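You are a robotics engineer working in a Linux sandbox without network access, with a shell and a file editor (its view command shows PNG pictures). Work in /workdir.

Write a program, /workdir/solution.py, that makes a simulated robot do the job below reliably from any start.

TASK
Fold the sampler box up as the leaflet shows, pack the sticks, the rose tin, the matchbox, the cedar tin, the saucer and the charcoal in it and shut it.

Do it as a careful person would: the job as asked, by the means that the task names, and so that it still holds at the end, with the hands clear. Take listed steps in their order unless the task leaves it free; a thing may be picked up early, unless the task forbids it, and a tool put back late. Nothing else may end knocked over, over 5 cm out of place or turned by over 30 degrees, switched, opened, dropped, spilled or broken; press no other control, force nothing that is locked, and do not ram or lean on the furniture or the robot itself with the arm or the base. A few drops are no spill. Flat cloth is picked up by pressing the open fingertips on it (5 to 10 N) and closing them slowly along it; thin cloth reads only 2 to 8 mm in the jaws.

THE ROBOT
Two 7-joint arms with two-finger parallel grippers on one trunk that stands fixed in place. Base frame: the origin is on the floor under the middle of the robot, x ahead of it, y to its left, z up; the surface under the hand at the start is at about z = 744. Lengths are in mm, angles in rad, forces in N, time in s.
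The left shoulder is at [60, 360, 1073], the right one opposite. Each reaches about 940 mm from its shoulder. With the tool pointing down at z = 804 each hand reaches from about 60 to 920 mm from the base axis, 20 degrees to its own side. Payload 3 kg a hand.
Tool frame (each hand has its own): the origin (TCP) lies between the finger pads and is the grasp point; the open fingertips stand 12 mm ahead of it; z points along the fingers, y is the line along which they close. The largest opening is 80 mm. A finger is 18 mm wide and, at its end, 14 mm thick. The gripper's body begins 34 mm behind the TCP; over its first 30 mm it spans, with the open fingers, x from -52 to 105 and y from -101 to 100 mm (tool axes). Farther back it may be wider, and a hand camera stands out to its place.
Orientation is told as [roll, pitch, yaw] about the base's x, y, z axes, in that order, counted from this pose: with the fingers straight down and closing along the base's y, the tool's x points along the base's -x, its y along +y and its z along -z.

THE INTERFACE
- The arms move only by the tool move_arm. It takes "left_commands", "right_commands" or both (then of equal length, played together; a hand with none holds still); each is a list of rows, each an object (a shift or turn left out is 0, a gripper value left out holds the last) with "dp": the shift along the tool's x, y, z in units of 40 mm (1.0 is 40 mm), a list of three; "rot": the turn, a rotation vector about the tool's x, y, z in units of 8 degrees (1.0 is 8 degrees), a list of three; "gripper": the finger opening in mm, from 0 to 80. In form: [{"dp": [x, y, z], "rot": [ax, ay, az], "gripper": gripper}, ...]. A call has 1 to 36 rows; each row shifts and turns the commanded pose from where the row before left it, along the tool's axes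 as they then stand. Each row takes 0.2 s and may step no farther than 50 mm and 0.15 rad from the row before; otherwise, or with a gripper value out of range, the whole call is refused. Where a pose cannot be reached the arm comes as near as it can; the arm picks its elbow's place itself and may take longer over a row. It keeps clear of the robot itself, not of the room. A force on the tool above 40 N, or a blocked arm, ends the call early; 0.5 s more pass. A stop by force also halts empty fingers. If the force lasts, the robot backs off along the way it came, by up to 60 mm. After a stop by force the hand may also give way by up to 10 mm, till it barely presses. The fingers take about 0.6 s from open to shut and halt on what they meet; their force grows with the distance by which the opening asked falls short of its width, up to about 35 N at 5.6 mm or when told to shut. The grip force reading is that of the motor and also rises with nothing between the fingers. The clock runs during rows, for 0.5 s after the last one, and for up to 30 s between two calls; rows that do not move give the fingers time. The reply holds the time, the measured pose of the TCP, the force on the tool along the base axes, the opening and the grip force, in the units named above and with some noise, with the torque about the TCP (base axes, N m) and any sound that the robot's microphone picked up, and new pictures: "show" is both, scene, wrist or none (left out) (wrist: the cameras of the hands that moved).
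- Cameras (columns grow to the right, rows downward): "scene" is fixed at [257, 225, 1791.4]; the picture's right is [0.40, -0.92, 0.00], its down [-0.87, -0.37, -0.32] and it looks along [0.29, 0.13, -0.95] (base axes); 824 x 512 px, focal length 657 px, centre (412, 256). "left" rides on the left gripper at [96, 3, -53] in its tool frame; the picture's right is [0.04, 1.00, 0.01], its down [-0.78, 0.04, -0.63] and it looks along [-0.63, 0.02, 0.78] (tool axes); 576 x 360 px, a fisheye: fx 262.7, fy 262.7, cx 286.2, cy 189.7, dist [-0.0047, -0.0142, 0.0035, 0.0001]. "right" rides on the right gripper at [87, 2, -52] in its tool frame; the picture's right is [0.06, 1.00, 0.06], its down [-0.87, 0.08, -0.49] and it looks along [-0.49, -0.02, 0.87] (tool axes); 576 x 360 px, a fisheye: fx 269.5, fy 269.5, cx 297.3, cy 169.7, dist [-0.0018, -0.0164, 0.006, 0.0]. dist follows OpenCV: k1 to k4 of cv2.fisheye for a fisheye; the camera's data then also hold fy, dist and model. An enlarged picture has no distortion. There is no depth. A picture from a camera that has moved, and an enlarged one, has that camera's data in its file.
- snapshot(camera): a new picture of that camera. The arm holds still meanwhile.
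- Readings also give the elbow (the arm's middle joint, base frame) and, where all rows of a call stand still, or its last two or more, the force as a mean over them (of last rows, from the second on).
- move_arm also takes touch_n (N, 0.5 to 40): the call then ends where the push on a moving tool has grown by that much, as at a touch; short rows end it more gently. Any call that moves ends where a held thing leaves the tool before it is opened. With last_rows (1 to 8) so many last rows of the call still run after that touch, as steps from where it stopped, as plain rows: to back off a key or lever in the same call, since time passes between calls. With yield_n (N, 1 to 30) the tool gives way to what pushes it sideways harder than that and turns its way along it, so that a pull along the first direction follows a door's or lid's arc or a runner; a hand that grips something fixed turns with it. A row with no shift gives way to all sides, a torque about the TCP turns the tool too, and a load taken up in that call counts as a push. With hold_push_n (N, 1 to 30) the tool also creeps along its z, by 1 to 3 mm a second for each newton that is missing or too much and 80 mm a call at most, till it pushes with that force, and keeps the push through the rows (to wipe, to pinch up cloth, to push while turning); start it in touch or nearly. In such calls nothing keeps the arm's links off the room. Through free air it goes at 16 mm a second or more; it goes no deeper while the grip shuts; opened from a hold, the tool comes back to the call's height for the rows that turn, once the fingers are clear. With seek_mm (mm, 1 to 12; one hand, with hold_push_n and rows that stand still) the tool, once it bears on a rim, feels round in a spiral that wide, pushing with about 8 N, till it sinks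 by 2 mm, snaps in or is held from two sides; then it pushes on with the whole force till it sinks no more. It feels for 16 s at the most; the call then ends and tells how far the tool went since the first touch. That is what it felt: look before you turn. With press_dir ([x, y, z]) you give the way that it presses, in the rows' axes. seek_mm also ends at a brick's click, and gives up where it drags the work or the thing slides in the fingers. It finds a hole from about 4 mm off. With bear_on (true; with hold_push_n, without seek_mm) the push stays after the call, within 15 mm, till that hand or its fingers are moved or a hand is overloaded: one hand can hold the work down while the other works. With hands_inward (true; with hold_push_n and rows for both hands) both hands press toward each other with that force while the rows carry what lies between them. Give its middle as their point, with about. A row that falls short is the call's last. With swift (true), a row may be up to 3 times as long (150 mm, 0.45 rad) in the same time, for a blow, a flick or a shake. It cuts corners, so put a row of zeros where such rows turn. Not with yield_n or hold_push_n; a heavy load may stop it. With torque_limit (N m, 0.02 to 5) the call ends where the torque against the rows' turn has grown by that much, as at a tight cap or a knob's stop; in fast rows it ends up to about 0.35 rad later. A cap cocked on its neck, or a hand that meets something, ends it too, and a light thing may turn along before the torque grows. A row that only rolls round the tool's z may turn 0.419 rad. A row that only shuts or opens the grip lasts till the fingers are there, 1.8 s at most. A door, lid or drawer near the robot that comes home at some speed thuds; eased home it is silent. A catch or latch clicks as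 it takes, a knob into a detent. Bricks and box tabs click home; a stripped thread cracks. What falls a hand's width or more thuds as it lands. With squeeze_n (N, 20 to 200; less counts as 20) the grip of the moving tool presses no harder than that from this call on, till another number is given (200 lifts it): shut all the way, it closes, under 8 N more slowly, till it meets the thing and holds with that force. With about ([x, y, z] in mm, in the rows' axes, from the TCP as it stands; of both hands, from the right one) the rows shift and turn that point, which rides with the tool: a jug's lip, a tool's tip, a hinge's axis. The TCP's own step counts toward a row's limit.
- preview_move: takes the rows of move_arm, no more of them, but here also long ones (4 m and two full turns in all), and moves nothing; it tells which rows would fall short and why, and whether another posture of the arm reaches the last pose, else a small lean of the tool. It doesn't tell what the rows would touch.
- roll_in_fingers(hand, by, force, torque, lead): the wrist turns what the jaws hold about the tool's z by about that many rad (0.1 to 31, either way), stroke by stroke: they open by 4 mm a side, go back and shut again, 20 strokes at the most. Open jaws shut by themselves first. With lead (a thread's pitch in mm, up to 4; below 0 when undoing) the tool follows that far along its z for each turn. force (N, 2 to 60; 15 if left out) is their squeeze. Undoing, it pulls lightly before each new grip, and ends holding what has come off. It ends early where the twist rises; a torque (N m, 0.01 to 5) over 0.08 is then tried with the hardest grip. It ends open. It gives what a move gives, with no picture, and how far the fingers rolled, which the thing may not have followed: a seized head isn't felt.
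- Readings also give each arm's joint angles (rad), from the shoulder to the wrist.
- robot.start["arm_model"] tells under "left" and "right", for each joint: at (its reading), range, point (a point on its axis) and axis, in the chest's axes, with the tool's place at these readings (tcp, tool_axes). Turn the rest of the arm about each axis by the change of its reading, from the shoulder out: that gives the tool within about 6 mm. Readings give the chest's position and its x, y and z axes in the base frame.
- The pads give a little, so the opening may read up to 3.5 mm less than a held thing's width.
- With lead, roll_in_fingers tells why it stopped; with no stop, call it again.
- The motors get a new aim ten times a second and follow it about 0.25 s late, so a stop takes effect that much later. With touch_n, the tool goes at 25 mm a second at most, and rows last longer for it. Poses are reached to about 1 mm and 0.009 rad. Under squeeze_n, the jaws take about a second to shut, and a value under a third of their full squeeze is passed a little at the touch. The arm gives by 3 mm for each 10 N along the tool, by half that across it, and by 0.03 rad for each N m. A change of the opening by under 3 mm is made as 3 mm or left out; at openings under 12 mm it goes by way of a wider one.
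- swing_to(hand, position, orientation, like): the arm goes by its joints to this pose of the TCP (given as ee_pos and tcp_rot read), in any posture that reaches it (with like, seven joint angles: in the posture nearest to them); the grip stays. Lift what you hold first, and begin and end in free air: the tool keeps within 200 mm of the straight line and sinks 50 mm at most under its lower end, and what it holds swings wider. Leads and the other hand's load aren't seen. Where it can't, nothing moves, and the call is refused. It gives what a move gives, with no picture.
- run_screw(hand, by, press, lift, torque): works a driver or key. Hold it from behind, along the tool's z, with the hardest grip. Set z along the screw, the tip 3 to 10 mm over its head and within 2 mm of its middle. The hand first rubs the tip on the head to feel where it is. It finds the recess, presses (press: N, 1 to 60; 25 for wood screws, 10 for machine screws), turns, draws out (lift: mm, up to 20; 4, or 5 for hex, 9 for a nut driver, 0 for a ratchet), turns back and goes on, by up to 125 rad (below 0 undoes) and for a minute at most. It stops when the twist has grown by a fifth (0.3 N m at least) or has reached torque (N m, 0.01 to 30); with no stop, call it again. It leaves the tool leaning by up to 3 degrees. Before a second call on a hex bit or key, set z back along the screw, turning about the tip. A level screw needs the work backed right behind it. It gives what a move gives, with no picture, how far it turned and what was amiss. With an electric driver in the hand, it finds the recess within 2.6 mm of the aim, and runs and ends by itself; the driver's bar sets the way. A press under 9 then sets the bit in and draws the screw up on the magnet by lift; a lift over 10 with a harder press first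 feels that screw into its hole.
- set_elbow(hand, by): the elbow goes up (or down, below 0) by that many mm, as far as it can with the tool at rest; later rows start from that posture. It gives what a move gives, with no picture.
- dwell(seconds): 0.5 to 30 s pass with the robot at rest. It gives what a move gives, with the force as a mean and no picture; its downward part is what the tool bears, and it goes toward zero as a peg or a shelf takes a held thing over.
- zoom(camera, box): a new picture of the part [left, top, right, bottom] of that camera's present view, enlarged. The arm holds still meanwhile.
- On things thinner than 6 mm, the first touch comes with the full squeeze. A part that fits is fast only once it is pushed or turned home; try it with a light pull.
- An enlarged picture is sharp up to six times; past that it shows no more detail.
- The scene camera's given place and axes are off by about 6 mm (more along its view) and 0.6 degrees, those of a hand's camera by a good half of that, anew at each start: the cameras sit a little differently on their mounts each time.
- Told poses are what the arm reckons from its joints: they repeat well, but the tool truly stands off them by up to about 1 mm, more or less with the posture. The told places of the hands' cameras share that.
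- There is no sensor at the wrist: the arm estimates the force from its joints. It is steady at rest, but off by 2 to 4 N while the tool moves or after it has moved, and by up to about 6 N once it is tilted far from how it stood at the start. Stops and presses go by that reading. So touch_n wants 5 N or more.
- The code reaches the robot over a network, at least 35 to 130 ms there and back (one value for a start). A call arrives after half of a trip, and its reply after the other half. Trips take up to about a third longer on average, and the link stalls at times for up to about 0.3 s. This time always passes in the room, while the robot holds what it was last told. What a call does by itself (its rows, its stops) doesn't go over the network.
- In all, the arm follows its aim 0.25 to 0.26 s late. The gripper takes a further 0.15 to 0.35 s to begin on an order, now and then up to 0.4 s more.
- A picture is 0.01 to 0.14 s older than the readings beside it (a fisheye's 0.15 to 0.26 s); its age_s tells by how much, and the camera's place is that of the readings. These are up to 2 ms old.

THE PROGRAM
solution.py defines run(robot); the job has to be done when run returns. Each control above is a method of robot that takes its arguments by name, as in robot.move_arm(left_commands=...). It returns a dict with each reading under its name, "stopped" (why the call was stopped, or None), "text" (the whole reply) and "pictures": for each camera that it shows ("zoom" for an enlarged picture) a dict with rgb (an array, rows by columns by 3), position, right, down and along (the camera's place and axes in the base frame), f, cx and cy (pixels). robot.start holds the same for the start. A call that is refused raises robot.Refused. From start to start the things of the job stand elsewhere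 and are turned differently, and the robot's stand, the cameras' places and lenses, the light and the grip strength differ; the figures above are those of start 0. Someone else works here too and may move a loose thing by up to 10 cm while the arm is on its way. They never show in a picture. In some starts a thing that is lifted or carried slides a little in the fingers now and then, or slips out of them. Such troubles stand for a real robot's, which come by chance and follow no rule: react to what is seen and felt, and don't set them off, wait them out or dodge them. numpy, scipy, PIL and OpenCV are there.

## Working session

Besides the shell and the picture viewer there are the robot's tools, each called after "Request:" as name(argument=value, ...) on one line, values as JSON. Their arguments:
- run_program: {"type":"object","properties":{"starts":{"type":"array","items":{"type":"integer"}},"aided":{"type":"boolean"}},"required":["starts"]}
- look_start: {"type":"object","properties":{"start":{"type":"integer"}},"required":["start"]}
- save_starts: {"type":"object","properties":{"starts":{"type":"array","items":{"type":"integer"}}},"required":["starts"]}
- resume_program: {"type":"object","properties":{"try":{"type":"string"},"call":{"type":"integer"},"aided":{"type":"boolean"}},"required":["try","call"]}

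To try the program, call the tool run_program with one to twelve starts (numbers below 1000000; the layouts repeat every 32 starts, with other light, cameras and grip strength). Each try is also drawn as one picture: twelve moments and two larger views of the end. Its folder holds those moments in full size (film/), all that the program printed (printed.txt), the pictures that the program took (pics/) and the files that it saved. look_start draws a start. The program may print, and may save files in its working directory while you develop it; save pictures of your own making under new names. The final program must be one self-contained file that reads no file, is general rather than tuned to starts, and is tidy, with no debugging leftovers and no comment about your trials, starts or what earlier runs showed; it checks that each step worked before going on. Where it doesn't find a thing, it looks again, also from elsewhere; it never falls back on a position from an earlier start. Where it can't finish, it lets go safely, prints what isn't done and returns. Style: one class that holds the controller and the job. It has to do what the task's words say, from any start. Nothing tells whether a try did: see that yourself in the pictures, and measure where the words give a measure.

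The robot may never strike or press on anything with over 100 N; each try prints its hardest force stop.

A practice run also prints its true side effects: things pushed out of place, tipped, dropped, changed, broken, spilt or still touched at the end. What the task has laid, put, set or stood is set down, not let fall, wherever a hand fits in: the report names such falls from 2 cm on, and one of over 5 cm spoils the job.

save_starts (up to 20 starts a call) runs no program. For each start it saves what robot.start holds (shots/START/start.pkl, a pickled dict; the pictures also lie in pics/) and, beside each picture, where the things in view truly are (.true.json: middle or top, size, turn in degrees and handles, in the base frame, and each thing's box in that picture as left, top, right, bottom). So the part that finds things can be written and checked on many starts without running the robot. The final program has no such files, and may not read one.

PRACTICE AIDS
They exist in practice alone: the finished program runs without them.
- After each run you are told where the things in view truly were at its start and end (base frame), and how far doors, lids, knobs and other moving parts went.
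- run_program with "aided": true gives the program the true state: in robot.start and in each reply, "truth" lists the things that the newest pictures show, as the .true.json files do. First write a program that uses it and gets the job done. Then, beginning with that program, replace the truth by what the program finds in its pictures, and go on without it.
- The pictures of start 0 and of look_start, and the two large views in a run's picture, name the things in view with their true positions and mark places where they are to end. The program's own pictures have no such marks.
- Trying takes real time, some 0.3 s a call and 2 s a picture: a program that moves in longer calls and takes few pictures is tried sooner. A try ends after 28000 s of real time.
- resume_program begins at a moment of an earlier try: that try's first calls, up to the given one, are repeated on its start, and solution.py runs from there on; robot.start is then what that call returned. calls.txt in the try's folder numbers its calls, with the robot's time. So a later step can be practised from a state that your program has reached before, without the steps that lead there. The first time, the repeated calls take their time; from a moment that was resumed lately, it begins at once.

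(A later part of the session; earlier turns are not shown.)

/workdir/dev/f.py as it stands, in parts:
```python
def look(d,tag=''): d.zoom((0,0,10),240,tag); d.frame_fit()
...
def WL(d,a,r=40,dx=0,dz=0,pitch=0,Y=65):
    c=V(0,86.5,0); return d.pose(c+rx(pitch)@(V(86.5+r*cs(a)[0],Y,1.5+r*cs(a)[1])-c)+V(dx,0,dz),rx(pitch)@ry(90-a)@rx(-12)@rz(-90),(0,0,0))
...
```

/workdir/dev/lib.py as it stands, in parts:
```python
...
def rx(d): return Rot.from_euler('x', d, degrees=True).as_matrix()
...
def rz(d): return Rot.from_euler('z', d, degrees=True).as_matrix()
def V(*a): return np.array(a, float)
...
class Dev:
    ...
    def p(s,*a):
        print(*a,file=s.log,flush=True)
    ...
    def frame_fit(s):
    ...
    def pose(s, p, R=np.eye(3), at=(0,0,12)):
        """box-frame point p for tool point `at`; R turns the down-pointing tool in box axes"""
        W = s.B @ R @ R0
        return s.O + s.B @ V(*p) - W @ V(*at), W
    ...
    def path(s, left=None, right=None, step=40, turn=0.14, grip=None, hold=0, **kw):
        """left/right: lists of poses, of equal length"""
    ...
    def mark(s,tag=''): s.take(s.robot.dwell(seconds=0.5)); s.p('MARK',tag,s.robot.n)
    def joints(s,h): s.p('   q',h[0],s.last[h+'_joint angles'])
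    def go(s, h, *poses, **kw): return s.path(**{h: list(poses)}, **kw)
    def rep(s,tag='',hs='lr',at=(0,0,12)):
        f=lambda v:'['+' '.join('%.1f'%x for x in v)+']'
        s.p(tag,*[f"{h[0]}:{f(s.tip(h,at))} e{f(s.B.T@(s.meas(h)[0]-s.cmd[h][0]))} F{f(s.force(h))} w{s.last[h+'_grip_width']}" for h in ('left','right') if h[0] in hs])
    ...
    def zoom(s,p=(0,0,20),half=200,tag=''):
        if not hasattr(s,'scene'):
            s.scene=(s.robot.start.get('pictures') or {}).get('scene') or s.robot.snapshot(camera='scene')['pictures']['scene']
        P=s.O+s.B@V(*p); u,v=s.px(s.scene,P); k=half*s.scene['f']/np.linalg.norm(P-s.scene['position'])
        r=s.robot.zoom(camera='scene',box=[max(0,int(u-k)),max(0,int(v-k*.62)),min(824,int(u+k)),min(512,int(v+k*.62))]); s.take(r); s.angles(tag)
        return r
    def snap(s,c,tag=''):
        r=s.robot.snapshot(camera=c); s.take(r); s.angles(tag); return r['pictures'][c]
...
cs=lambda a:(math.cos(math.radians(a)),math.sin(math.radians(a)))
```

```bash
cd /workdir; P=12 W=400 dev/show 4
```

```text
runs/042_start19
   >>  LS=61 RS=89 box[ 0. -0.  1.] yaw-13.0 tilt0
   >> free IW=0 LFE=62 RFE=81 RS=90 WT=1 box[ 2.1 -0.5  1. ] yaw-13.0 tilt0
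MARK ears 44
touch l:[90.8 65.5 33.8] e[0.9 0.5 2.4] F[0.3 2.7 2.4] w2.9 r:[19.7 -195.4 2.6] e[-0.3 -1.7 -1.1] F[1.7 -3.6 -0.1] w10.1
bent l:[91.9 63.9 30.8] e[2.0 1.3 3.2] F[-0.2 7.6 4.7] w2.9 r:[19.7 -191.2 9.0] e[-0.3 -2.5 -0.7] F[0.5 -3.9 -1.9] w10.1
lift l:[92.0 63.7 30.8] e[2.0 1.2 3.2] F[-0.0 6.7 4.7] w2.9 r:[20.0 -178.1 36.8] e[0.0 -1.4 -0.9] F[1.4 -1.5 -1.3] w10.1
   >>  FW=22 IW=10 LFE=62 RFE=81 RS=83 WT=11 box[0.7 1.7 1. ] yaw-13.0 tilt0
lift l:[91.9 62.7 30.8] e[2.0 0.2 3.3] F[0.1 4.5 4.3] w2.9 r:[19.8 -99.4 80.7] e[-0.1 -0.6 -1.0] F[1.5 -1.8 -1.6] w10.1
   >>  FW=84 IW=6 LFE=86 RFE=88 RS=83 WT=7 box[0.9 0.8 1. ] yaw-13.0 tilt0
   >>  FW=85 IW=5 LFE=86 RFE=89 RS=90 WT=6 box[ 0.2 -0.4  1. ] yaw-13.0 tilt0
roll l:[87.9 62.1 31.0] e[1.4 -0.4 3.2] F[-0.2 3.5 5.5] w2.9 r:[19.9 -70.3 68.9] e[-0.1 -1.6 -0.8] F[1.4 -5.2 1.6] w10.1
   >>  FW=91 IW=13 LFE=112 RFE=107 RS=89 WT=41 box[ 0.2 -0.4  1. ] yaw-13.0 tilt0
up l:[46.5 52.9 33.2] e[0.2 -1.2 3.3] F[-2.1 1.1 5.8] w2.9 r:[-45.7 -57.7 67.4] e[0.3 0.6 2.0] F[5.4 0.5 7.1] w79.9
   >>  FW=91 IW=11 LFE=115 LS=64 RS=89 WT=51 box[-2.   0.1  1. ] yaw-14.0 tilt0
side l:[49.0 53.1 32.9] e[2.4 -0.3 3.2] F[2.3 1.6 4.1] w2.9 r:[-11.7 -58.0 65.0] e[-1.7 -0.0 0.1] F[-3.8 0.3 5.3] w79.6
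   >>  FW=90 IW=10 LFE=91 LS=88 RS=90 WT=58 box[ 2.6 -1.9  1. ] yaw-13.0 tilt0
down l:[49.0 53.3 32.8] e[2.4 -0.2 3.2] F[2.5 1.6 4.3] w2.9 r:[-7.1 -50.6 53.7] e[-0.2 -0.5 -0.3] F[-2.2 -2.0 2.0] w79.6
   >>  FW=90 IW=10 LFE=90 LS=89 RS=90 WT=78 box[ 2.4 -1.   1. ] yaw-13.0 tilt0
down2 l:[48.7 53.0 32.8] e[2.2 -0.5 3.2] F[2.4 1.4 3.7] w2.9 r:[-6.2 -51.3 38.8] e[0.6 2.5 3.1] F[-0.6 4.9 13.1] w79.6
   >>  FW=90 IW=37 LFE=90 LS=90 RS=90 WT=98 box[ 2.6 -1.9  1. ] yaw-12.0 tilt0
MARK down 65
turned l:[48.0 59.0 31.1] e[1.5 -2.9 3.3] F[1.9 -2.4 2.3] w2.9 r:[-0.0 -67.3 36.4] e[0.1 1.6 1.0] F[-1.0 8.3 2.2] w79.9
   >>  FW=89 IW=33 LFE=90 RFE=90 RS=90 WT=97 box[ 3.3 -4.9  1. ] yaw-12.0 tilt0
MARK turned 68
closing l:[54.1 61.0 27.3] e[0.1 -1.5 0.5] F[0.6 0.0 -1.7] w29.9 r:[0.3 -65.8 34.5] e[0.3 0.1 -0.6] F[-0.4 2.6 3.1] w64.8
closing l:[61.5 60.9 27.3] e[0.0 -1.5 0.5] F[0.7 -0.0 -1.7] w29.9 r:[0.6 -66.6 34.6] e[0.6 -0.6 -0.5] F[1.7 1.7 2.3] w49.7
closing l:[69.0 61.0 27.3] e[0.0 -1.5 0.5] F[0.5 -0.1 -1.8] w29.9 r:[0.6 -66.3 34.3] e[0.6 -0.4 -0.8] F[2.7 0.9 0.5] w35.3
closing l:[74.5 61.0 27.3] e[0.0 -1.5 0.5] F[0.6 0.1 -1.6] w29.9 r:[0.5 -66.1 34.1] e[0.4 -0.1 -0.9] F[2.4 -0.1 1.1] w25.2
   >>  FW=90 IW=38 LFE=90 RFE=91 RS=90 WT=98 box[ 5.7 -2.2  1. ] yaw-13.0 tilt0
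fork l:[74.5 61.0 27.4] e[0.0 -1.5 0.6] F[0.6 0.4 -1.9] w29.9 r:[1.2 -66.8 21.4] e[1.1 -0.9 1.4] F[2.1 0.2 6.6] w24.8
   >>  FW=90 IW=54 LFE=90 RFE=90 RS=90 WT=98 box[ 6.  -3.2  1. ] yaw-13.0 tilt0
MARK forked 77
squeeze l:[86.5 61.0 27.4] e[0.0 -1.5 0.6] F[0.7 0.3 -1.8] w29.9 r:[0.9 -79.7 21.5] e[0.9 0.0 1.5] F[1.3 -0.2 4.3] w17.3
   >>  FW=90 IW=81 LFE=90 RFE=90 RS=89 WT=83 box[ 6.3 -0.   2. ] yaw-13.0 tilt0
   >>  FW=89 IW=104 LFE=90 RFE=90 RS=88 WT=70 box[5.6 2.9 1. ] yaw-13.0 tilt0
```

View /workdir/out/a.png

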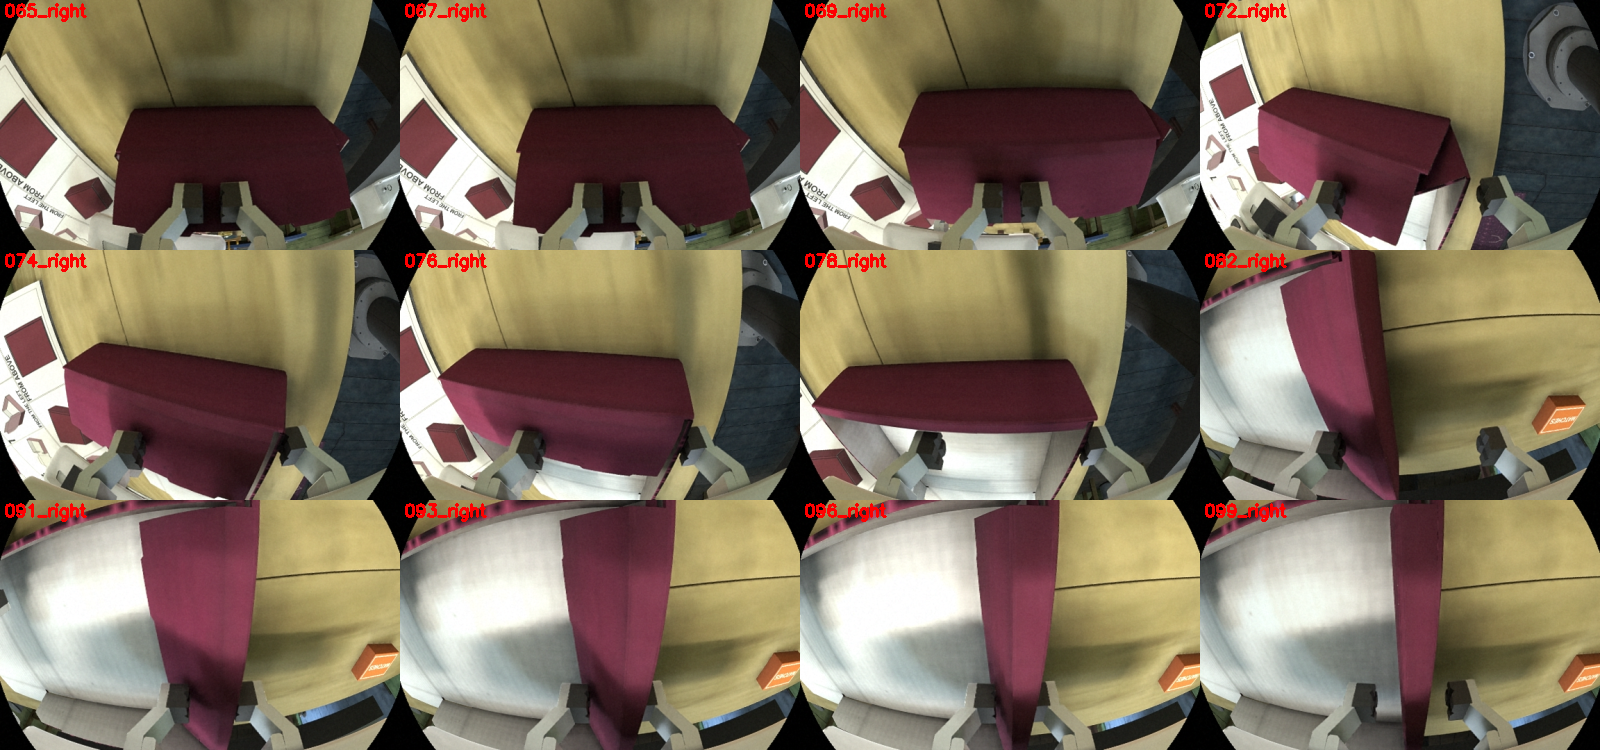

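```bash
cd /workdir; cp dev/m.py dev/j2.py; cat > dev/m.py <<'E'
def main(d,robot):
    d.snap('right'); d.frame_fit()
    F=lambda y,z:d.pose((0,y,z),rz(180))
    d.go('left',WL(d,90,dz=60),WL(d,90,dz=100,Y=200))
    r=d.go('right',F(-80,18),grip=0,hold=8); d.rep('squeeze'); d.snap('right'); d.p(r['text'][-900:]); d.p([k for k in r])
    d.go('right',F(-80,18),grip=30,hold=3); d.snap('right'); d.frame_fit()
    d.go('right',F(-82,7),step=3)
    r=d.go('right',F(-82,7),grip=0,hold=8); d.rep('squeeze'); d.snap('right')
    d.go('right',F(-82,7),grip=30,hold=3); d.snap('right'); d.frame_fit(); d.mark('squeezed')
    d.go('right',F(-83,70)); d.go('right',F(-83,60),grip=0,hold=2)
    d.go('right',F(-83,46),step=2,hold=2); d.rep('press'); d.snap('right')
    d.go('right',F(-83,70)); d.snap('right'); d.mark('pressed'); look(d)
E
dev/mk dev/m.py 042_start19 77
```

```text
(no output)
```

Request:
resume_program(try="042_start19", call=77, aided=true)

```text
start 19: the program ran to its end; ended at 124 s after 21 calls; force stops 0; side effects: none; picture: runs/043_start19/film.png
truly, at the start (base frame, mm): sampler box middle [532.0, -71.0, 739.0], turned -15.0 degrees; sticks middle [502.0, -563.0, 748.0], turned -30.0 degrees; sampler box inside top [532.0, -69.0, 741.0], turned -15.0 degrees; rose tin middle [621.0, -540.0, 749.0], turned 9.0 degrees; matchbox middle [433.0, -312.0, 746.0], turned 71.0 degrees; cedar tin middle [674.0, -407.0, 749.0], turned 176.0 degrees; saucer middle [564.0, -416.0, 746.0], turned -179.0 degrees; charcoal middle [598.0, -337.0, 748.0], turned -97.0 degrees; sampler box left side middle [424.0, -41.0, 739.0], turned to 0.0 degrees (shut 90.0, open 0.0); sampler box left back ear middle [454.0, 65.0, 739.0], turned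 to 0.0 degrees (shut 90.0, open 0.0); sampler box back wall middle [561.0, 37.0, 739.0], turned to -0.0 degrees (shut 90.0, open 0.0); sampler box left front ear middle [395.0, -150.0, 739.0], turned to -0.0 degrees (shut 90.0, open 0.0); sampler box front wall middle [502.0, -178.0, 739.0], turned to -0.0 degrees (shut 90.0, open 0.0); sampler box right side middle [639.0, -100.0, 739.0], turned to 0.0 degrees (shut 90.0, open 0.0); sampler box right back ear middle [668.0, 7.0, 739.0], turned to 0.0 degrees (shut 90.0, open 0.0); sampler box wall top middle [495.0, -205.0, 739.0], turned to -0.0 degrees (shut 90.0, open 0.0)
truly, at the end (base frame, mm): sampler box middle [529.0, -70.0, 739.0], turned -13.0 degrees; sticks middle [502.0, -563.0, 748.0], turned -30.0 degrees; sampler box inside top [530.0, -69.0, 741.0], turned -13.0 degrees; rose tin middle [621.0, -540.0, 749.0], turned 9.0 degrees; matchbox middle [433.0, -312.0, 746.0], turned 71.0 degrees; cedar tin middle [674.0, -407.0, 749.0], turned 176.0 degrees; saucer middle [564.0, -416.0, 746.0], turned -179.0 degrees; charcoal middle [598.0, -337.0, 748.0], turned -97.0 degrees; sampler box wall top middle [510.0, -152.0, 789.0], turned to 83.9 degrees (shut 90.0, open 0.0); sampler box inner wall middle [511.0, -148.0, 765.0], turned to 95.2 degrees (shut 90.0, open 0.0); sampler box front wall middle [509.0, -155.0, 764.0], turned to 89.4 degrees (shut 90.0, open 0.0); sampler box right front ear middle [566.0, -165.0, 764.0], turned to 89.6 degrees (shut 90.0, open 0.0); sampler box left front ear middle [454.0, -138.0, 764.0], turned to 89.6 degrees (shut 90.0, open 0.0); sampler box right side middle [614.0, -90.0, 764.0], turned to 89.0 degrees (shut 90.0, open 0.0); sampler box left side middle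 [445.0, -50.0, 764.0], turned to 89.0 degrees (shut 90.0, open 0.0); sampler box right back ear middle [639.0, 17.0, 764.0], turned to 0.1 degrees (shut 90.0, open 0.0)
truly, parts that move: sampler box left side turns from 90 (shut) to 0 (open) degrees: 0 at the start, 0 to 90 on the way, 89 at the end; sampler box left back ear turns from 90 (shut) to 0 (open) degrees: 0 at the start, 0 to 0 on the way, 0 at the end; sampler box back wall turns from 90 (shut) to 0 (open) degrees: -0 at the start, -0 to 2.5 on the way, 0 at the end; sampler box left front ear turns from 90 (shut) to 0 (open) degrees: -0 at the start, -0 to 124.1 on the way, 89.6 at the end; sampler box front wall turns from 90 (shut) to 0 (open) degrees: -0 at the start, -0 to 91.2 on the way, 89.4 at the end; sampler box right side turns from 90 (shut) to 0 (open) degrees: 0 at the start, 0 to 90.2 on the way, 89 at the end; sampler box right back ear turns from 90 (shut) to 0 (open) degrees: 0 at the start, -0.1 to 0.1 on the way, 0.1 at the end; sampler box wall top turns from 90 (shut) to 0 (open) degrees: -0 at the start, -0 to 98.4 on the way, 83.9 at the end
```

```bash
cd /workdir; P=8 W=400 dev/show 4
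```

```text
runs/043_start19
   >>  FW=90 IW=54 LFE=90 RFE=90 RS=90 WT=98 box[ 6.  -3.2  1. ] yaw-13.0 tilt0
squeeze l:[86.6 196.1 130.3] e[0.1 -1.4 0.5] F[0.4 -0.7 -1.8] w29.9 r:[1.2 -80.3 18.9] e[1.1 -0.3 0.9] F[2.1 1.3 4.7] w9.4
   >>  FW=90 IW=108 LFE=90 LS=88 RFE=90 RS=88 WT=72 box[5.4 3.8 1. ] yaw-13.0 tilt0
time: 106.9
left_ee_pos: [652.5, 100.2, 880.0]
left_tcp_rot: [0.0, -0.214, -1.799]
left_wrist_force: [0.2, -0.8, -1.8]
left_mean force: [0.05, -0.76, -1.79]
left_ft_torque: [-0.29, -0.04, -0.15]
left_grip_width: 29.9
left_finger_force: 0.0
left_joint angles: [-0.333, 0.702, 0.778, 1.852, -0.375, 0.766, -1.216]
left_elbow: [313.8, 387.0, 1277.1]
right_ee_pos: [505.7, -151.9, 768.9]
right_tcp_rot: [0.0, 0.004, 2.911]
right_wrist_force: [2.3, 0.8, 4.7]
right_mean force: [1.28, 1.52, 4.17]
right_ft_torque: [0.0, 0.26, 0.15]
right_grip_width: 9.4
right_finger_force: 42.6
right_joint angles: [-2.032, -0.569, 2.576, 2.339, 0.778, 0.419, -3.025]
right_elbow: [201.0, -175.0, 1301.9]
right joints allow a turn about the tool's z of: [5.411, -0.873]
chest position: [-0.0, 0.0, 1073.0]
chest axes: [[1.0, 0.0, 0.0001], [0.0, 1.0, 0.0], [-0.0001, 0.0, 1.0]]
['stopped', 'text', 'time', 'left_ee_pos', 'left_tcp_rot', 'left_wrist_force', 'left_mean force', 'left_ft_torque', 'left_grip_width', 'left_finger_force', 'left_joint angles', 'left_elbow', 'right_ee_pos', 'right_tcp_ro
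   >>  FW=90 IW=108 LFE=90 LS=88 RFE=90 RS=88 WT=70 box[4.6 2.6 1. ] yaw-13.0 tilt0
squeeze l:[81.8 193.4 130.3] e[0.0 -1.4 0.5] F[0.3 -0.9 -1.8] w29.9 r:[0.5 -82.0 8.0] e[0.5 -0.0 1.0] F[-1.2 2.8 6.3] w9.0
   >>  FW=90 IW=108 LFE=90 LS=88 RFE=90 RS=88 WT=73 box[0.6 2.  1. ] yaw-13.0 tilt0
   >>  FW=90 IW=105 LFE=90 LS=88 RFE=90 RS=88 WT=73 box[0.8 1.  1. ] yaw-13.0 tilt0
MARK squeezed 89
   note: ['heard: click, click']
press l:[80.9 192.3 130.8] e[-0.1 -1.3 1.0] F[-0.6 -1.1 -1.6] w29.9 r:[0.2 -82.1 52.1] e[0.2 0.8 6.1] F[-4.0 0.6 19.4] w0.0
   >>  FW=90 IW=96 LFE=90 LS=89 RFE=90 RS=89 WT=83 box[ 0.  -0.2  1. ] yaw-13.0 tilt0
   >>  FW=89 IW=95 LFE=90 LS=89 RFE=90 RS=89 WT=84 box[-0.2  0.8  1. ] yaw-13.0 tilt0
MARK pressed 96
   >>  FW=89 IW=95 LFE=90 LS=89 RFE=90 RS=89 WT=84 box[-0.2  0.8  1. ] yaw-13.0 tilt0
```

```bash
cd /workdir
cp dev/m.py dev/j3.py; cat >> dev/f.py <<'E'
def HF(d,pitch=0,dx=0,dz=0):
    c=V(0,-88,0); return d.pose(c+rx(pitch)@(V(0,-83.2,26)-c)+V(dx,0,dz),rx(pitch)@rz(180))
def back_ears(d):
    R=rx(-15)@rz(-90)
    for sg in (-1,1):
        P=lambda x,y,z=20:d.pose((sg*x,y,z),R)
        d.go('left',P(114,122,80),P(114,122),grip=0)
        d.go('left',P(70,118),P(52,105),P(45,82),P(52,68),P(61,58),step=12)
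        d.go('left',P(45,82),P(45,120),P(45,120,80),step=20)
    d.snap('left')
def back_wall(d):
    R=rx(-35)@rz(-90)
    P=lambda y,z:d.pose((0,y,z),R,(-9,0,-6))
    A=lambda a,r=250:P(86.5+r*cs(a)[0],1.5+r*cs(a)[1])
    d.go('left',P(365,120)); d.go('right',HF(d,10)); d.go('left',P(365,62),P(328,62),step=10); d.rep('touch'); d.snap('left')
    d.path(left=[A(16)],right=[HF(d,0,0,-2)],turn=.06)
    d.go('left',*[A(a) for a in range(25,96,10)][:-1],A(92),step=25); d.rep('up'); d.snap('left'); d.zoom((0,150,50),240)
    d.go('left',*[A(a) for a in (75,60,45,30)],A(30,290)); d.snap('left');  d.zoom((0,150,50),240)
def tuck(d,hinge,out,yaw,w=30):
    """hinge: point on the hinge (flat lid), out: outward direction"""
    out=V(*out); c=V(0,86.5,1.5); ax=np.cross(V(0,0,1),out); sg=round(out@rz(yaw)[:,1])
    def P(u,v,l,b,f):
        p=V(*hinge)+u*out+V(0,0,v)
        return d.pose(c+rx(b)@(p-c),rx(b)@Rot.from_rotvec(ax*math.radians(l)).as_matrix()@rz(yaw),(0,f*sg*w/2,12))
    d.go('left',P(24,60,35,40,-1),grip=w); d.go('left',P(24,1.5,35,40,-1),P(24,1.5,35,22,-1),step=15); d.go('left',P(7,1.5,35,22,-1),step=6); d.rep('forked'); d.snap('left')
    d.go('left',*[P(7*cs(a)[0]-1.5*cs(a)[1],7*cs(a)[1]+1.5*cs(a)[0],35-a,b,-1) for a,b in ((15,20),(30,14),(45,6),(55,0))],step=10,turn=.1); d.rep('bent'); d.snap('left')
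    O=lambda a,r=26:(r*cs(a)[0]+1.5*cs(a)[1],r*cs(a)[1]-1.5*cs(a)[0])
    d.go('left',P(18,18,0,0,1),P(2,23,4,0,1),P(*O(110),4,0,1),step=8); d.rep('up'); d.snap('left')
    d.go('left',*[P(*O(a),2,0,1) for a in (130,150,170)],step=6); d.go('left',P(-26,-3,2,0,1),step=3,hold=1); d.rep('flat'); d.snap('left')
    d.go('left',P(-22,20,0,0,1),P(-10,60,0,20,1),P(-10,70,0,40,1),step=20); d.snap('left'); d.zoom((0,150,50),240)
E
cat > dev/m.py <<'E'
def main(d,robot):
    d.snap('right')
    d.go('right',HF(d,0,0,40),grip=30,hold=2); d.go('right',HF(d),step=15); d.go('right',HF(d),grip=0,hold=4)
    d.go('right',HF(d,0,-35),step=10); d.O=d.O+d.B@V(-35,0,0); d.snap('right')
    back_ears(d); d.mark('back ears')
    back_wall(d); d.go('right',HF(d,0,0,-8),step=3); d.rep('hold'); d.mark('back wall')
    tuck(d,(-82.2,232,1.5),(-1,0,0),-90)
    tuck(d,(82.2,232,1.5),(1,0,0),-90); d.mark('wings')
E
dev/mk dev/m.py 043_start19 96
```

```text
(no output)
```

Request:
resume_program(try="043_start19", call=96, aided=true)

```text
start 19: the program ran to its end; ended at 179 s after 41 calls; force stops 0; side effects: sampler front is still touched; sampler inner is still touched; sampler lid is still touched; picture: runs/044_start19/film.png
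truly, at the start (base frame, mm): sampler box middle [532.0, -71.0, 739.0], turned -15.0 degrees; sticks middle [502.0, -563.0, 748.0], turned -30.0 degrees; sampler box inside top [532.0, -69.0, 741.0], turned -15.0 degrees; rose tin middle [621.0, -540.0, 749.0], turned 9.0 degrees; matchbox middle [433.0, -312.0, 746.0], turned 71.0 degrees; cedar tin middle [674.0, -407.0, 749.0], turned 176.0 degrees; saucer middle [564.0, -416.0, 746.0], turned -179.0 degrees; charcoal middle [598.0, -337.0, 748.0], turned -97.0 degrees; sampler box left side middle [424.0, -41.0, 739.0], turned to 0.0 degrees (shut 90.0, open 0.0); sampler box left back ear middle [454.0, 65.0, 739.0], turned to 0.0 degrees (shut 90.0, open 0.0); sampler box back wall middle [561.0, 37.0, 739.0], turned to -0.0 degrees (shut 90.0, open 0.0); sampler box left front ear middle [395.0, -150.0, 739.0], turned to -0.0 degrees (shut 90.0, open 0.0); sampler box front wall middle [502.0, -178.0, 739.0], turned to -0.0 degrees (shut 90.0, open 0.0); sampler box right side middle [639.0, -100.0, 739.0], turned to 0.0 degrees (shut 90.0, open 0.0); sampler box right back ear middle [668.0, 7.0, 739.0], turned to 0.0 degrees (shut 90.0, open 0.0); sampler box wall top middle [495.0, -205.0, 739.0], turned to -0.0 degrees (shut 90.0, open 0.0)
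truly, at the end (base frame, mm): sampler box middle [496.0, -61.0, 739.0], turned -13.0 degrees; sticks middle [502.0, -563.0, 748.0], turned -30.0 degrees; sampler box inside top [496.0, -60.0, 741.0], turned -13.0 degrees; matchbox middle [433.0, -312.0, 746.0], turned 71.0 degrees; sampler box inner wall middle [478.0, -139.0, 765.0], turned to 96.7 degrees (shut 90.0, open 0.0); sampler box front wall middle [476.0, -146.0, 764.0], turned to 89.6 degrees (shut 90.0, open 0.0); sampler box wall top middle [477.0, -142.0, 789.0], turned to 83.8 degrees (shut 90.0, open 0.0); sampler box right front ear middle [533.0, -156.0, 764.0], turned to 89.6 degrees (shut 90.0, open 0.0); sampler box left lid wing middle [419.0, 55.0, 852.0], turned to -0.2 degrees (shut 90.0, open 0.0); sampler box lid middle [518.0, 33.0, 849.0], turned to 66.7 degrees (shut 90.0, open 0.0); sampler box right side middle [581.0, -81.0, 764.0], turned to 88.9 degrees (shut 90.0, open 0.0); sampler box left side middle [411.0, -41.0, 764.0], turned to 88.9 degrees (shut 90.0, open 0.0); sampler box left back ear middle [457.0, 36.0, 764.0], turned to 85.2 degrees (shut 90.0, open 0.0); sampler box back wall middle [520.0, 41.0, 756.0], turned to 42.0 degrees (shut 90.0, open 0.0); sampler box right lid wing middle [616.0, 9.0, 852.0], turned to 0.0 degrees (shut 90.0, open 0.0); sampler box right back ear middle [573.0, 9.0, 764.0], turned to 85.2 degrees (shut 90.0, open 0.0)
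truly, parts that move: sampler box left side turns from 90 (shut) to 0 (open) degrees: 0 at the start, 0 to 90 on the way, 88.9 at the end; sampler box left back ear turns from 90 (shut) to 0 (open) degrees: 0 at the start, 0 to 168 on the way, 85.2 at the end; sampler box back wall turns from 90 (shut) to 0 (open) degrees: -0 at the start, -0 to 69.2 on the way, 42 at the end; sampler box left front ear turns from 90 (shut) to 0 (open) degrees: -0 at the start, -0 to 89.6 on the way, 89.6 at the end; sampler box front wall turns from 90 (shut) to 0 (open) degrees: -0 at the start, -0 to 90.5 on the way, 89.6 at the end; sampler box right side turns from 90 (shut) to 0 (open) degrees: 0 at the start, 0 to 90 on the way, 88.9 at the end; sampler box right back ear turns from 90 (shut) to 0 (open) degrees: 0 at the start, 0 to 167.6 on the way, 85.2 at the end; sampler box wall top turns from 90 (shut) to 0 (open) degrees: -0 at the start, -0 to 97.6 on the way, 83.8 at the end
```

```bash
cd /workdir; P=20 W=380 dev/show 5
```

```text
runs/044_start19
   >>  FW=89 IW=95 LS=89 RFE=90 RS=89 WT=84 box[-0.2  0.8  1. ] yaw-13.0 tilt0
   >>  FW=90 IW=96 LS=89 RFE=90 RS=89 WT=84 box[-0.1  0.8  1. ] yaw-13.0 tilt0
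   >>  FW=90 IW=96 LFE=90 LS=89 RBE=85 RFE=90 RS=89 WT=84 box[-0.1  0.8  1. ] yaw-13.0 tilt0
MARK back ears 110
touch l:[0.8 327.2 42.2] e[0.8 2.1 0.1] F[0.9 9.4 -0.9] w0.0 r:[0.7 -92.1 25.4] e[0.7 -4.1 -1.1] F[2.0 -6.4 1.5] w9.4
   >>  FW=90 IW=98 LID=1 LS=89 LW=0 RFE=90 RS=89 WT=82 box[ 0.5 -6.2 12. ] yaw-14.0 tilt7
up l:[0.3 73.6 231.9] e[0.3 -1.2 0.4] F[0.8 -0.0 -2.2] w0.0 r:[1.1 -83.2 25.2] e[1.1 -0.0 1.2] F[1.4 -2.3 5.7] w9.4
   >>  BW=69 FLAP=3 FW=90 IW=97 LBE=88 LID=32 LS=89 LW=0 RBE=88 RFE=90 RS=89 WT=83 box[1.1 0.1 1. ] yaw-13.0 tilt0
   >>  BW=69 FLAP=3 FW=90 IW=97 LBE=88 LID=32 LS=89 LW=0 RFE=90 RS=89 WT=83 box[1.1 0.1 1. ] yaw-13.0 tilt0
   >>  BW=24 FLAP=1 FW=90 IW=97 LBE=85 LID=12 LS=89 LW=0 RFE=90 RS=89 WT=83 box[0.9 1.1 1. ] yaw-13.0 tilt0
   >>  BW=24 FLAP=1 FW=90 IW=97 LBE=85 LID=12 LS=89 LW=0 RFE=90 RS=89 WT=83 box[0.9 1.1 1. ] yaw-13.0 tilt0
hold l:[-0.6 333.3 126.1] e[-0.6 -1.4 -0.5] F[0.5 -3.0 -2.6] w0.0 r:[1.0 -82.8 25.2] e[1.0 0.4 7.2] F[-1.8 -2.9 22.9] w9.4
MARK back wall 124
forked l:[-101.7 222.8 48.6] e[-0.3 -1.2 -0.8] F[-1.4 2.0 -0.4] w29.9 r:[1.1 -82.1 24.4] e[1.1 1.0 6.4] F[-0.1 1.1 21.2] w9.4
   >>  BW=21 FLAP=11 FW=90 IW=97 LBE=85 LID=66 LS=89 LW=-1 RFE=90 RS=89 WT=84 box[0.6 2.  1. ] yaw-13.0 tilt0
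bent l:[-98.8 230.4 12.5] e[0.3 -1.6 -0.7] F[-0.2 -0.8 1.1] w29.9 r:[1.1 -82.2 24.3] e[1.1 0.9 6.3] F[0.4 0.3 19.9] w9.4
   >>  BW=25 FLAP=11 FW=90 IW=97 LBE=85 LID=48 LS=89 RFE=90 RS=89 WT=84 box[0.6 2.  1. ] yaw-13.0 tilt0
up l:[-59.7 230.9 26.5] e[0.0 -1.1 -1.0] F[-0.6 -0.2 -1.9] w29.9 r:[1.2 -82.2 24.3] e[1.2 0.9 6.3] F[0.1 1.2 19.5] w9.4
   >>  BW=25 FLAP=11 FW=90 IW=97 LBE=85 LID=48 LS=89 RFE=90 RS=89 WT=84 box[0.6 2.  1. ] yaw-13.0 tilt0
flat l:[-41.4 230.6 0.9] e[-0.2 -1.3 1.9] F[-1.6 0.7 7.6] w30.2 r:[1.2 -82.2 24.3] e[1.2 0.9 6.3] F[1.1 1.2 19.0] w9.4
   >>  BW=24 FLAP=11 FW=90 IW=97 LBE=85 LID=48 LS=89 RFE=90 RS=89 WT=84 box[0.6 2.  1. ] yaw-13.0 tilt0
   note: ['left hand out of reach, approached as far as the arm can: row 10 (row 10: the arm would meet the other arm; short by 7.0 mm and 0.035 rad)']
ABORT l:[-57.7 169.9 132.4] e[0.0 0.0 0.0] F[-2.4 1.4 -0.2] w29.9 r:[1.2 -82.2 24.3] e[1.2 0.9 6.3] F[-0.5 1.0 20.0] w9.4
   q l [0.059, 0.342, 0.651, 2.225, -0.806, 1.112, -0.545]
   q r [-1.881, -0.55, 2.491, 2.402, 0.881, 0.426, -3.063]
   >>  BW=42 FLAP=11 FW=90 IW=97 LBE=85 LID=67 LS=89 RFE=90 RS=89 WT=84 box[0.6 2.  1. ] yaw-13.0 tilt0
```

View /workdir/out/a.png

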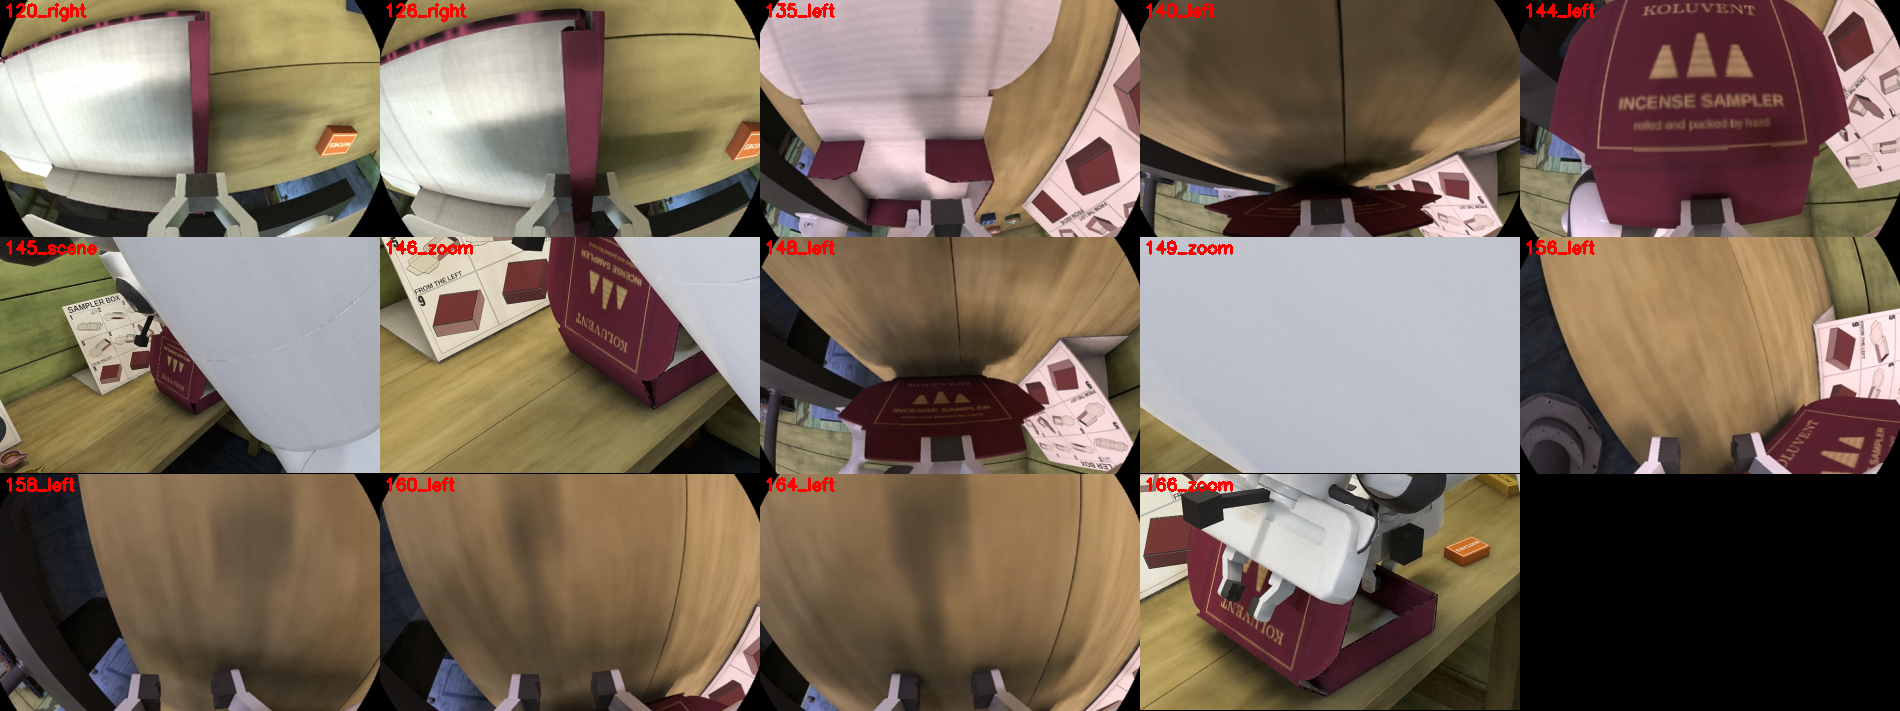

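```bash
cd /workdir; python3 - <<'E'
s=open('/workdir/dev/f.py').read()
s=s.replace("d.go('left',P(24,60,35,40,-1),grip=w); d.go('left',P(24,1.5,35,40,-1),P(24,1.5,35,22,-1),step=15); d.go('left',P(7,1.5,35,22,-1),step=6)","d.go('left',P(24,110,35,18,-1),grip=w); d.go('left',P(24,1.5,35,18,-1),step=15); d.go('left',P(7,1.5,35,18,-1),step=6)")
s=s.replace("((15,20),(30,14),(45,6),(55,0))","((15,16),(30,12),(45,6),(55,0))")
s=s.replace("P(-10,60,0,20,1),P(-10,70,0,40,1)","P(-10,60,0,10,1),P(-10,120,0,18,1)")
open('/workdir/dev/f.py','w').write(s)
E
cat > dev/m.py <<'E'
def main(d,robot):
    R=rx(-35)@rz(-90)
    d.go('left',d.pose((0,345,200),R))
    tuck(d,(-82.2,232,1.5),(-1,0,0),-90)
    tuck(d,(82.2,232,1.5),(1,0,0),-90); d.mark('wings')
E
dev/mk dev/m.py 044_start19 124
```

```text
(no output)
```

Request:
resume_program(try="044_start19", call=124, aided=true)

```text
start 19: the program ran to its end; ended at 186 s after 19 calls; force stops 1, the hardest at 68 N; side effects: sampler front is still touched; sampler inner is still touched; sampler leaflet is still touched; picture: runs/045_start19/film.png
truly, at the start (base frame, mm): sampler box middle [532.0, -71.0, 739.0], turned -15.0 degrees; sticks middle [502.0, -563.0, 748.0], turned -30.0 degrees; sampler box inside top [532.0, -69.0, 741.0], turned -15.0 degrees; rose tin middle [621.0, -540.0, 749.0], turned 9.0 degrees; matchbox middle [433.0, -312.0, 746.0], turned 71.0 degrees; cedar tin middle [674.0, -407.0, 749.0], turned 176.0 degrees; saucer middle [564.0, -416.0, 746.0], turned -179.0 degrees; charcoal middle [598.0, -337.0, 748.0], turned -97.0 degrees; sampler box left side middle [424.0, -41.0, 739.0], turned to 0.0 degrees (shut 90.0, open 0.0); sampler box left back ear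 middle [454.0, 65.0, 739.0], turned to 0.0 degrees (shut 90.0, open 0.0); sampler box back wall middle [561.0, 37.0, 739.0], turned to -0.0 degrees (shut 90.0, open 0.0); sampler box left front ear middle [395.0, -150.0, 739.0], turned to -0.0 degrees (shut 90.0, open 0.0); sampler box front wall middle [502.0, -178.0, 739.0], turned to -0.0 degrees (shut 90.0, open 0.0); sampler box right side middle [639.0, -100.0, 739.0], turned to 0.0 degrees (shut 90.0, open 0.0); sampler box right back ear middle [668.0, 7.0, 739.0], turned to 0.0 degrees (shut 90.0, open 0.0); sampler box wall top middle [495.0, -205.0, 739.0], turned to -0.0 degrees (shut 90.0, open 0.0)
truly, at the end (base frame, mm): sampler box middle [498.0, -62.0, 739.0], turned -14.0 degrees; sampler box inside top [498.0, -60.0, 741.0], turned -14.0 degrees; matchbox middle [433.0, -312.0, 746.0], turned 71.0 degrees; sampler box inner wall middle [479.0, -140.0, 765.0], turned to 96.8 degrees (shut 90.0, open 0.0); sampler box front wall middle [477.0, -146.0, 764.0], turned to 89.6 degrees (shut 90.0, open 0.0); sampler box wall top middle [478.0, -143.0, 789.0], turned to 83.7 degrees (shut 90.0, open 0.0); sampler box left front ear middle [422.0, -129.0, 764.0], turned to 89.6 degrees (shut 90.0, open 0.0); sampler box right front ear middle [534.0, -157.0, 764.0], turned to 89.6 degrees (shut 90.0, open 0.0); sampler box right lid wing middle [648.0, 127.0, 751.0], turned to 0.0 degrees (shut 90.0, open 0.0); sampler box left side middle [413.0, -41.0, 764.0], turned to 88.9 degrees (shut 90.0, open 0.0); sampler box right side middle [582.0, -83.0, 764.0], turned to 88.9 degrees (shut 90.0, open 0.0); sampler box lid middle [549.0, 148.0, 751.0], turned to 4.2 degrees (shut 90.0, open 0.0); sampler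 box right back ear middle [576.0, 7.0, 764.0], turned to 85.1 degrees (shut 90.0, open 0.0); sampler box left back ear middle [460.0, 35.0, 764.0], turned to 85.2 degrees (shut 90.0, open 0.0); sampler box back wall middle [524.0, 46.0, 740.0], turned to 2.4 degrees (shut 90.0, open 0.0); sampler box lid flap middle [573.0, 246.0, 763.0], turned to 1.3 degrees (shut 90.0, open 0.0)
truly, parts that move: sampler box left side turns from 90 (shut) to 0 (open) degrees: 0 at the start, 0 to 89 on the way, 88.9 at the end; sampler box left back ear turns from 90 (shut) to 0 (open) degrees: 0 at the start, 0 to 168 on the way, 85.2 at the end; sampler box back wall turns from 90 (shut) to 0 (open) degrees: -0 at the start, -0 to 12.7 on the way, 2.4 at the end; sampler box left front ear turns from 90 (shut) to 0 (open) degrees: -0 at the start, -0 to 90 on the way, 89.6 at the end; sampler box front wall turns from 90 (shut) to 0 (open) degrees: -0 at the start, -0 to 90.5 on the way, 89.6 at the end; sampler box right side turns from 90 (shut) to 0 (open) degrees: 0 at the start, 0 to 89 on the way, 88.9 at the end; sampler box right back ear turns from 90 (shut) to 0 (open) degrees: 0 at the start, 0 to 167.6 on the way, 85.1 at the end; sampler box wall top turns from 90 (shut) to 0 (open) degrees: -0 at the start, -0 to 84.2 on the way, 83.7 at the end
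```

```bash
cd /workdir; P=15 W=380 dev/show 5
```

```text
runs/045_start19
forked l:[-101.5 225.6 39.5] e[0.1 -1.5 -0.2] F[-0.9 0.2 -1.3] w29.9 r:[1.1 -83.0 25.1] e[1.1 0.2 7.1] F[-1.0 -1.4 21.0] w9.4
   >>  BW=13 FLAP=1 FW=90 IW=97 LBE=85 LID=8 LS=89 LW=0 RFE=90 RS=89 WT=83 box[0.9 1.1 1. ] yaw-13.0 tilt0
bent l:[-100.0 230.3 12.8] e[-0.9 -1.7 -0.4] F[-0.7 -1.4 1.3] w29.9 r:[1.5 -82.8 25.0] e[1.5 0.4 7.0] F[-1.6 -1.1 22.3] w9.4
   >>  FLAP=1 FW=90 IW=97 LBE=85 LS=89 LW=0 RBE=85 RFE=90 RS=89 WT=83 box[1.8 1.3 1. ] yaw-14.0 tilt0
up l:[-59.6 230.8 26.8] e[0.2 -1.2 -0.7] F[-1.4 0.4 -1.4] w29.9 r:[1.5 -82.8 25.0] e[1.5 0.4 7.0] F[-0.5 -1.0 21.6] w9.4
   >>  BW=3 FLAP=1 FW=90 IW=97 LBE=85 LID=4 LS=89 LW=0 RFE=90 RS=89 WT=84 box[1.8 1.3 1. ] yaw-14.0 tilt0
flat l:[-41.4 230.2 3.3] e[-0.2 -1.7 4.3] F[-3.2 -0.3 15.5] w30.2 r:[1.3 -82.4 25.0] e[1.3 0.7 7.0] F[-0.2 -1.0 21.3] w9.4
   >>  FLAP=1 FW=90 IW=97 LBE=85 LS=89 LW=0 RFE=90 RS=89 WT=84 box[1.8 1.3 1. ] yaw-14.0 tilt0
   >>  BW=2 FW=90 IW=97 LBE=85 LFE=90 LID=4 LS=89 LW=0 RBE=85 RFE=90 RS=89 WT=84 box[1.8 1.3 1. ] yaw-14.0 tilt0
   >>  FW=90 IW=97 LBE=85 LFE=90 LID=4 LS=89 LW=0 RBE=85 RFE=90 RS=89 WT=84 box[1.8 1.3 1. ] yaw-14.0 tilt0
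   stopped: stopped in row 7 (left hand): the force on the tool passed its limit at 68 N (the readings are from after the stop); the commanded pose is now the measured one
ABORT l:[121.6 205.9 89.6] e[0.0 0.0 0.0] F[-12.5 -0.5 9.0] w29.9 r:[2.2 -82.5 24.8] e[2.2 0.6 6.8] F[2.8 0.3 1.4] w9.4
   q l [-2.347, -1.225, 2.409, 0.897, 0.457, 1.789, -1.494]
   q r [-1.881, -0.55, 2.487, 2.4, 0.883, 0.429, -3.056]
   >>  FW=90 IW=97 LBE=85 LFE=90 LID=4 LS=89 RBE=85 RFE=90 RS=89 WT=84 box[2.8 1.5 1. ] yaw-14.0 tilt0
```

View /workdir/out/a.png

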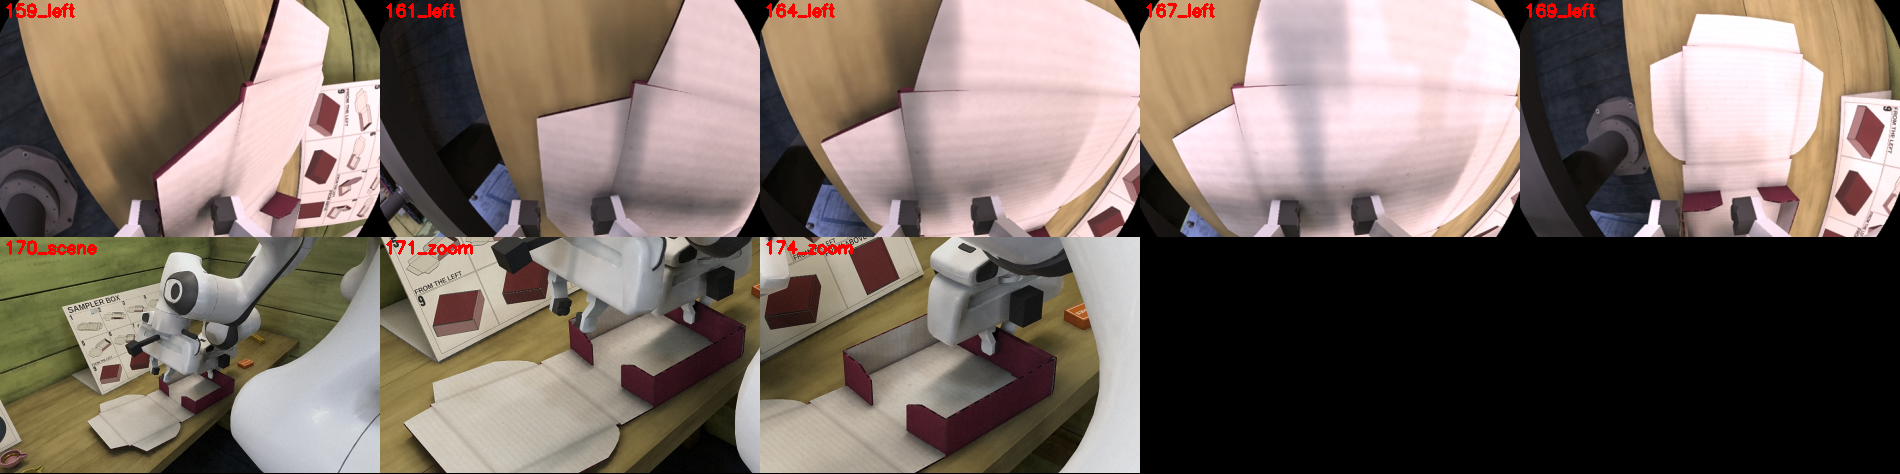

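```bash
cd /workdir
cat >> dev/f.py <<'E'
def tuck(d,hinge,out,yaw,pitch=8,l0=18):
    out=V(*out); ax=np.cross(V(0,0,1),out); sg=round(out@rz(yaw)[:,1])
    def P(u,z,l,f,w=80):
        return d.pose(V(*hinge,z)+u*out,Rot.from_rotvec(ax*math.radians(l)).as_matrix()@rz(yaw),(0,f*sg*w/2,12))
    zi=6+94*cs(l0)[1]
    d.go('left',P(-24,160,l0,-1),grip=80)
    if pitch: d.go('right',HF(d,pitch))
    d.go('left',P(-24,zi,l0,-1),step=20); d.go('left',P(-52,zi,l0,-1),step=6); d.rep('hooked'); d.snap('left')
    d.go('right',HF(d,0,0,-8),step=3); d.snap('left')
    d.go('left',P(-52,20,9,-1),P(-53,4,0,-1),step=5); d.rep('bent'); d.snap('left')
    d.go('left',P(-53,1,-8,-1),step=2); d.rep('bent'); d.snap('left')
    for w,l in ((68,-13),(56,-19),(45,-25)):
        d.go('left',P(-53,-1-14*cs(l)[1],l,-1,w),grip=w,turn=.05); d.rep('in'); d.snap('left')
    O=lambda a,r=25:(r*cs(a)[0]+1.5*cs(a)[1],1.5+r*cs(a)[1]-1.5*cs(a)[0])
    d.go('left',*[P(*O(a),l,1,45) for a,l in ((130,-18),(150,-8),(170,2))],step=6); d.go('left',P(-25,-2,3,1,45),step=3,hold=1); d.rep('flat'); d.snap('left')
    d.go('left',P(-20,20,0,1,45),P(8,35,0,1,45),P(8,120,0,1,45),step=20); d.snap('left')
E
cat > dev/m.py <<'E'
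def main(d,robot):
    R=rx(-35)@rz(-90)
    d.go('left',d.pose((0,345,200),R))
    d.go('right',HF(d)); d.B=d.B@rz(13); d.go('right',HF(d),turn=.05); d.snap('right'); d.mark('square')
    tuck(d,(-82.2,232),(-1,0,0),-90,0); d.mark('near wing'); d.joints('left')
E
dev/mk dev/m.py 044_start19 124
```

```text
(no output)
```

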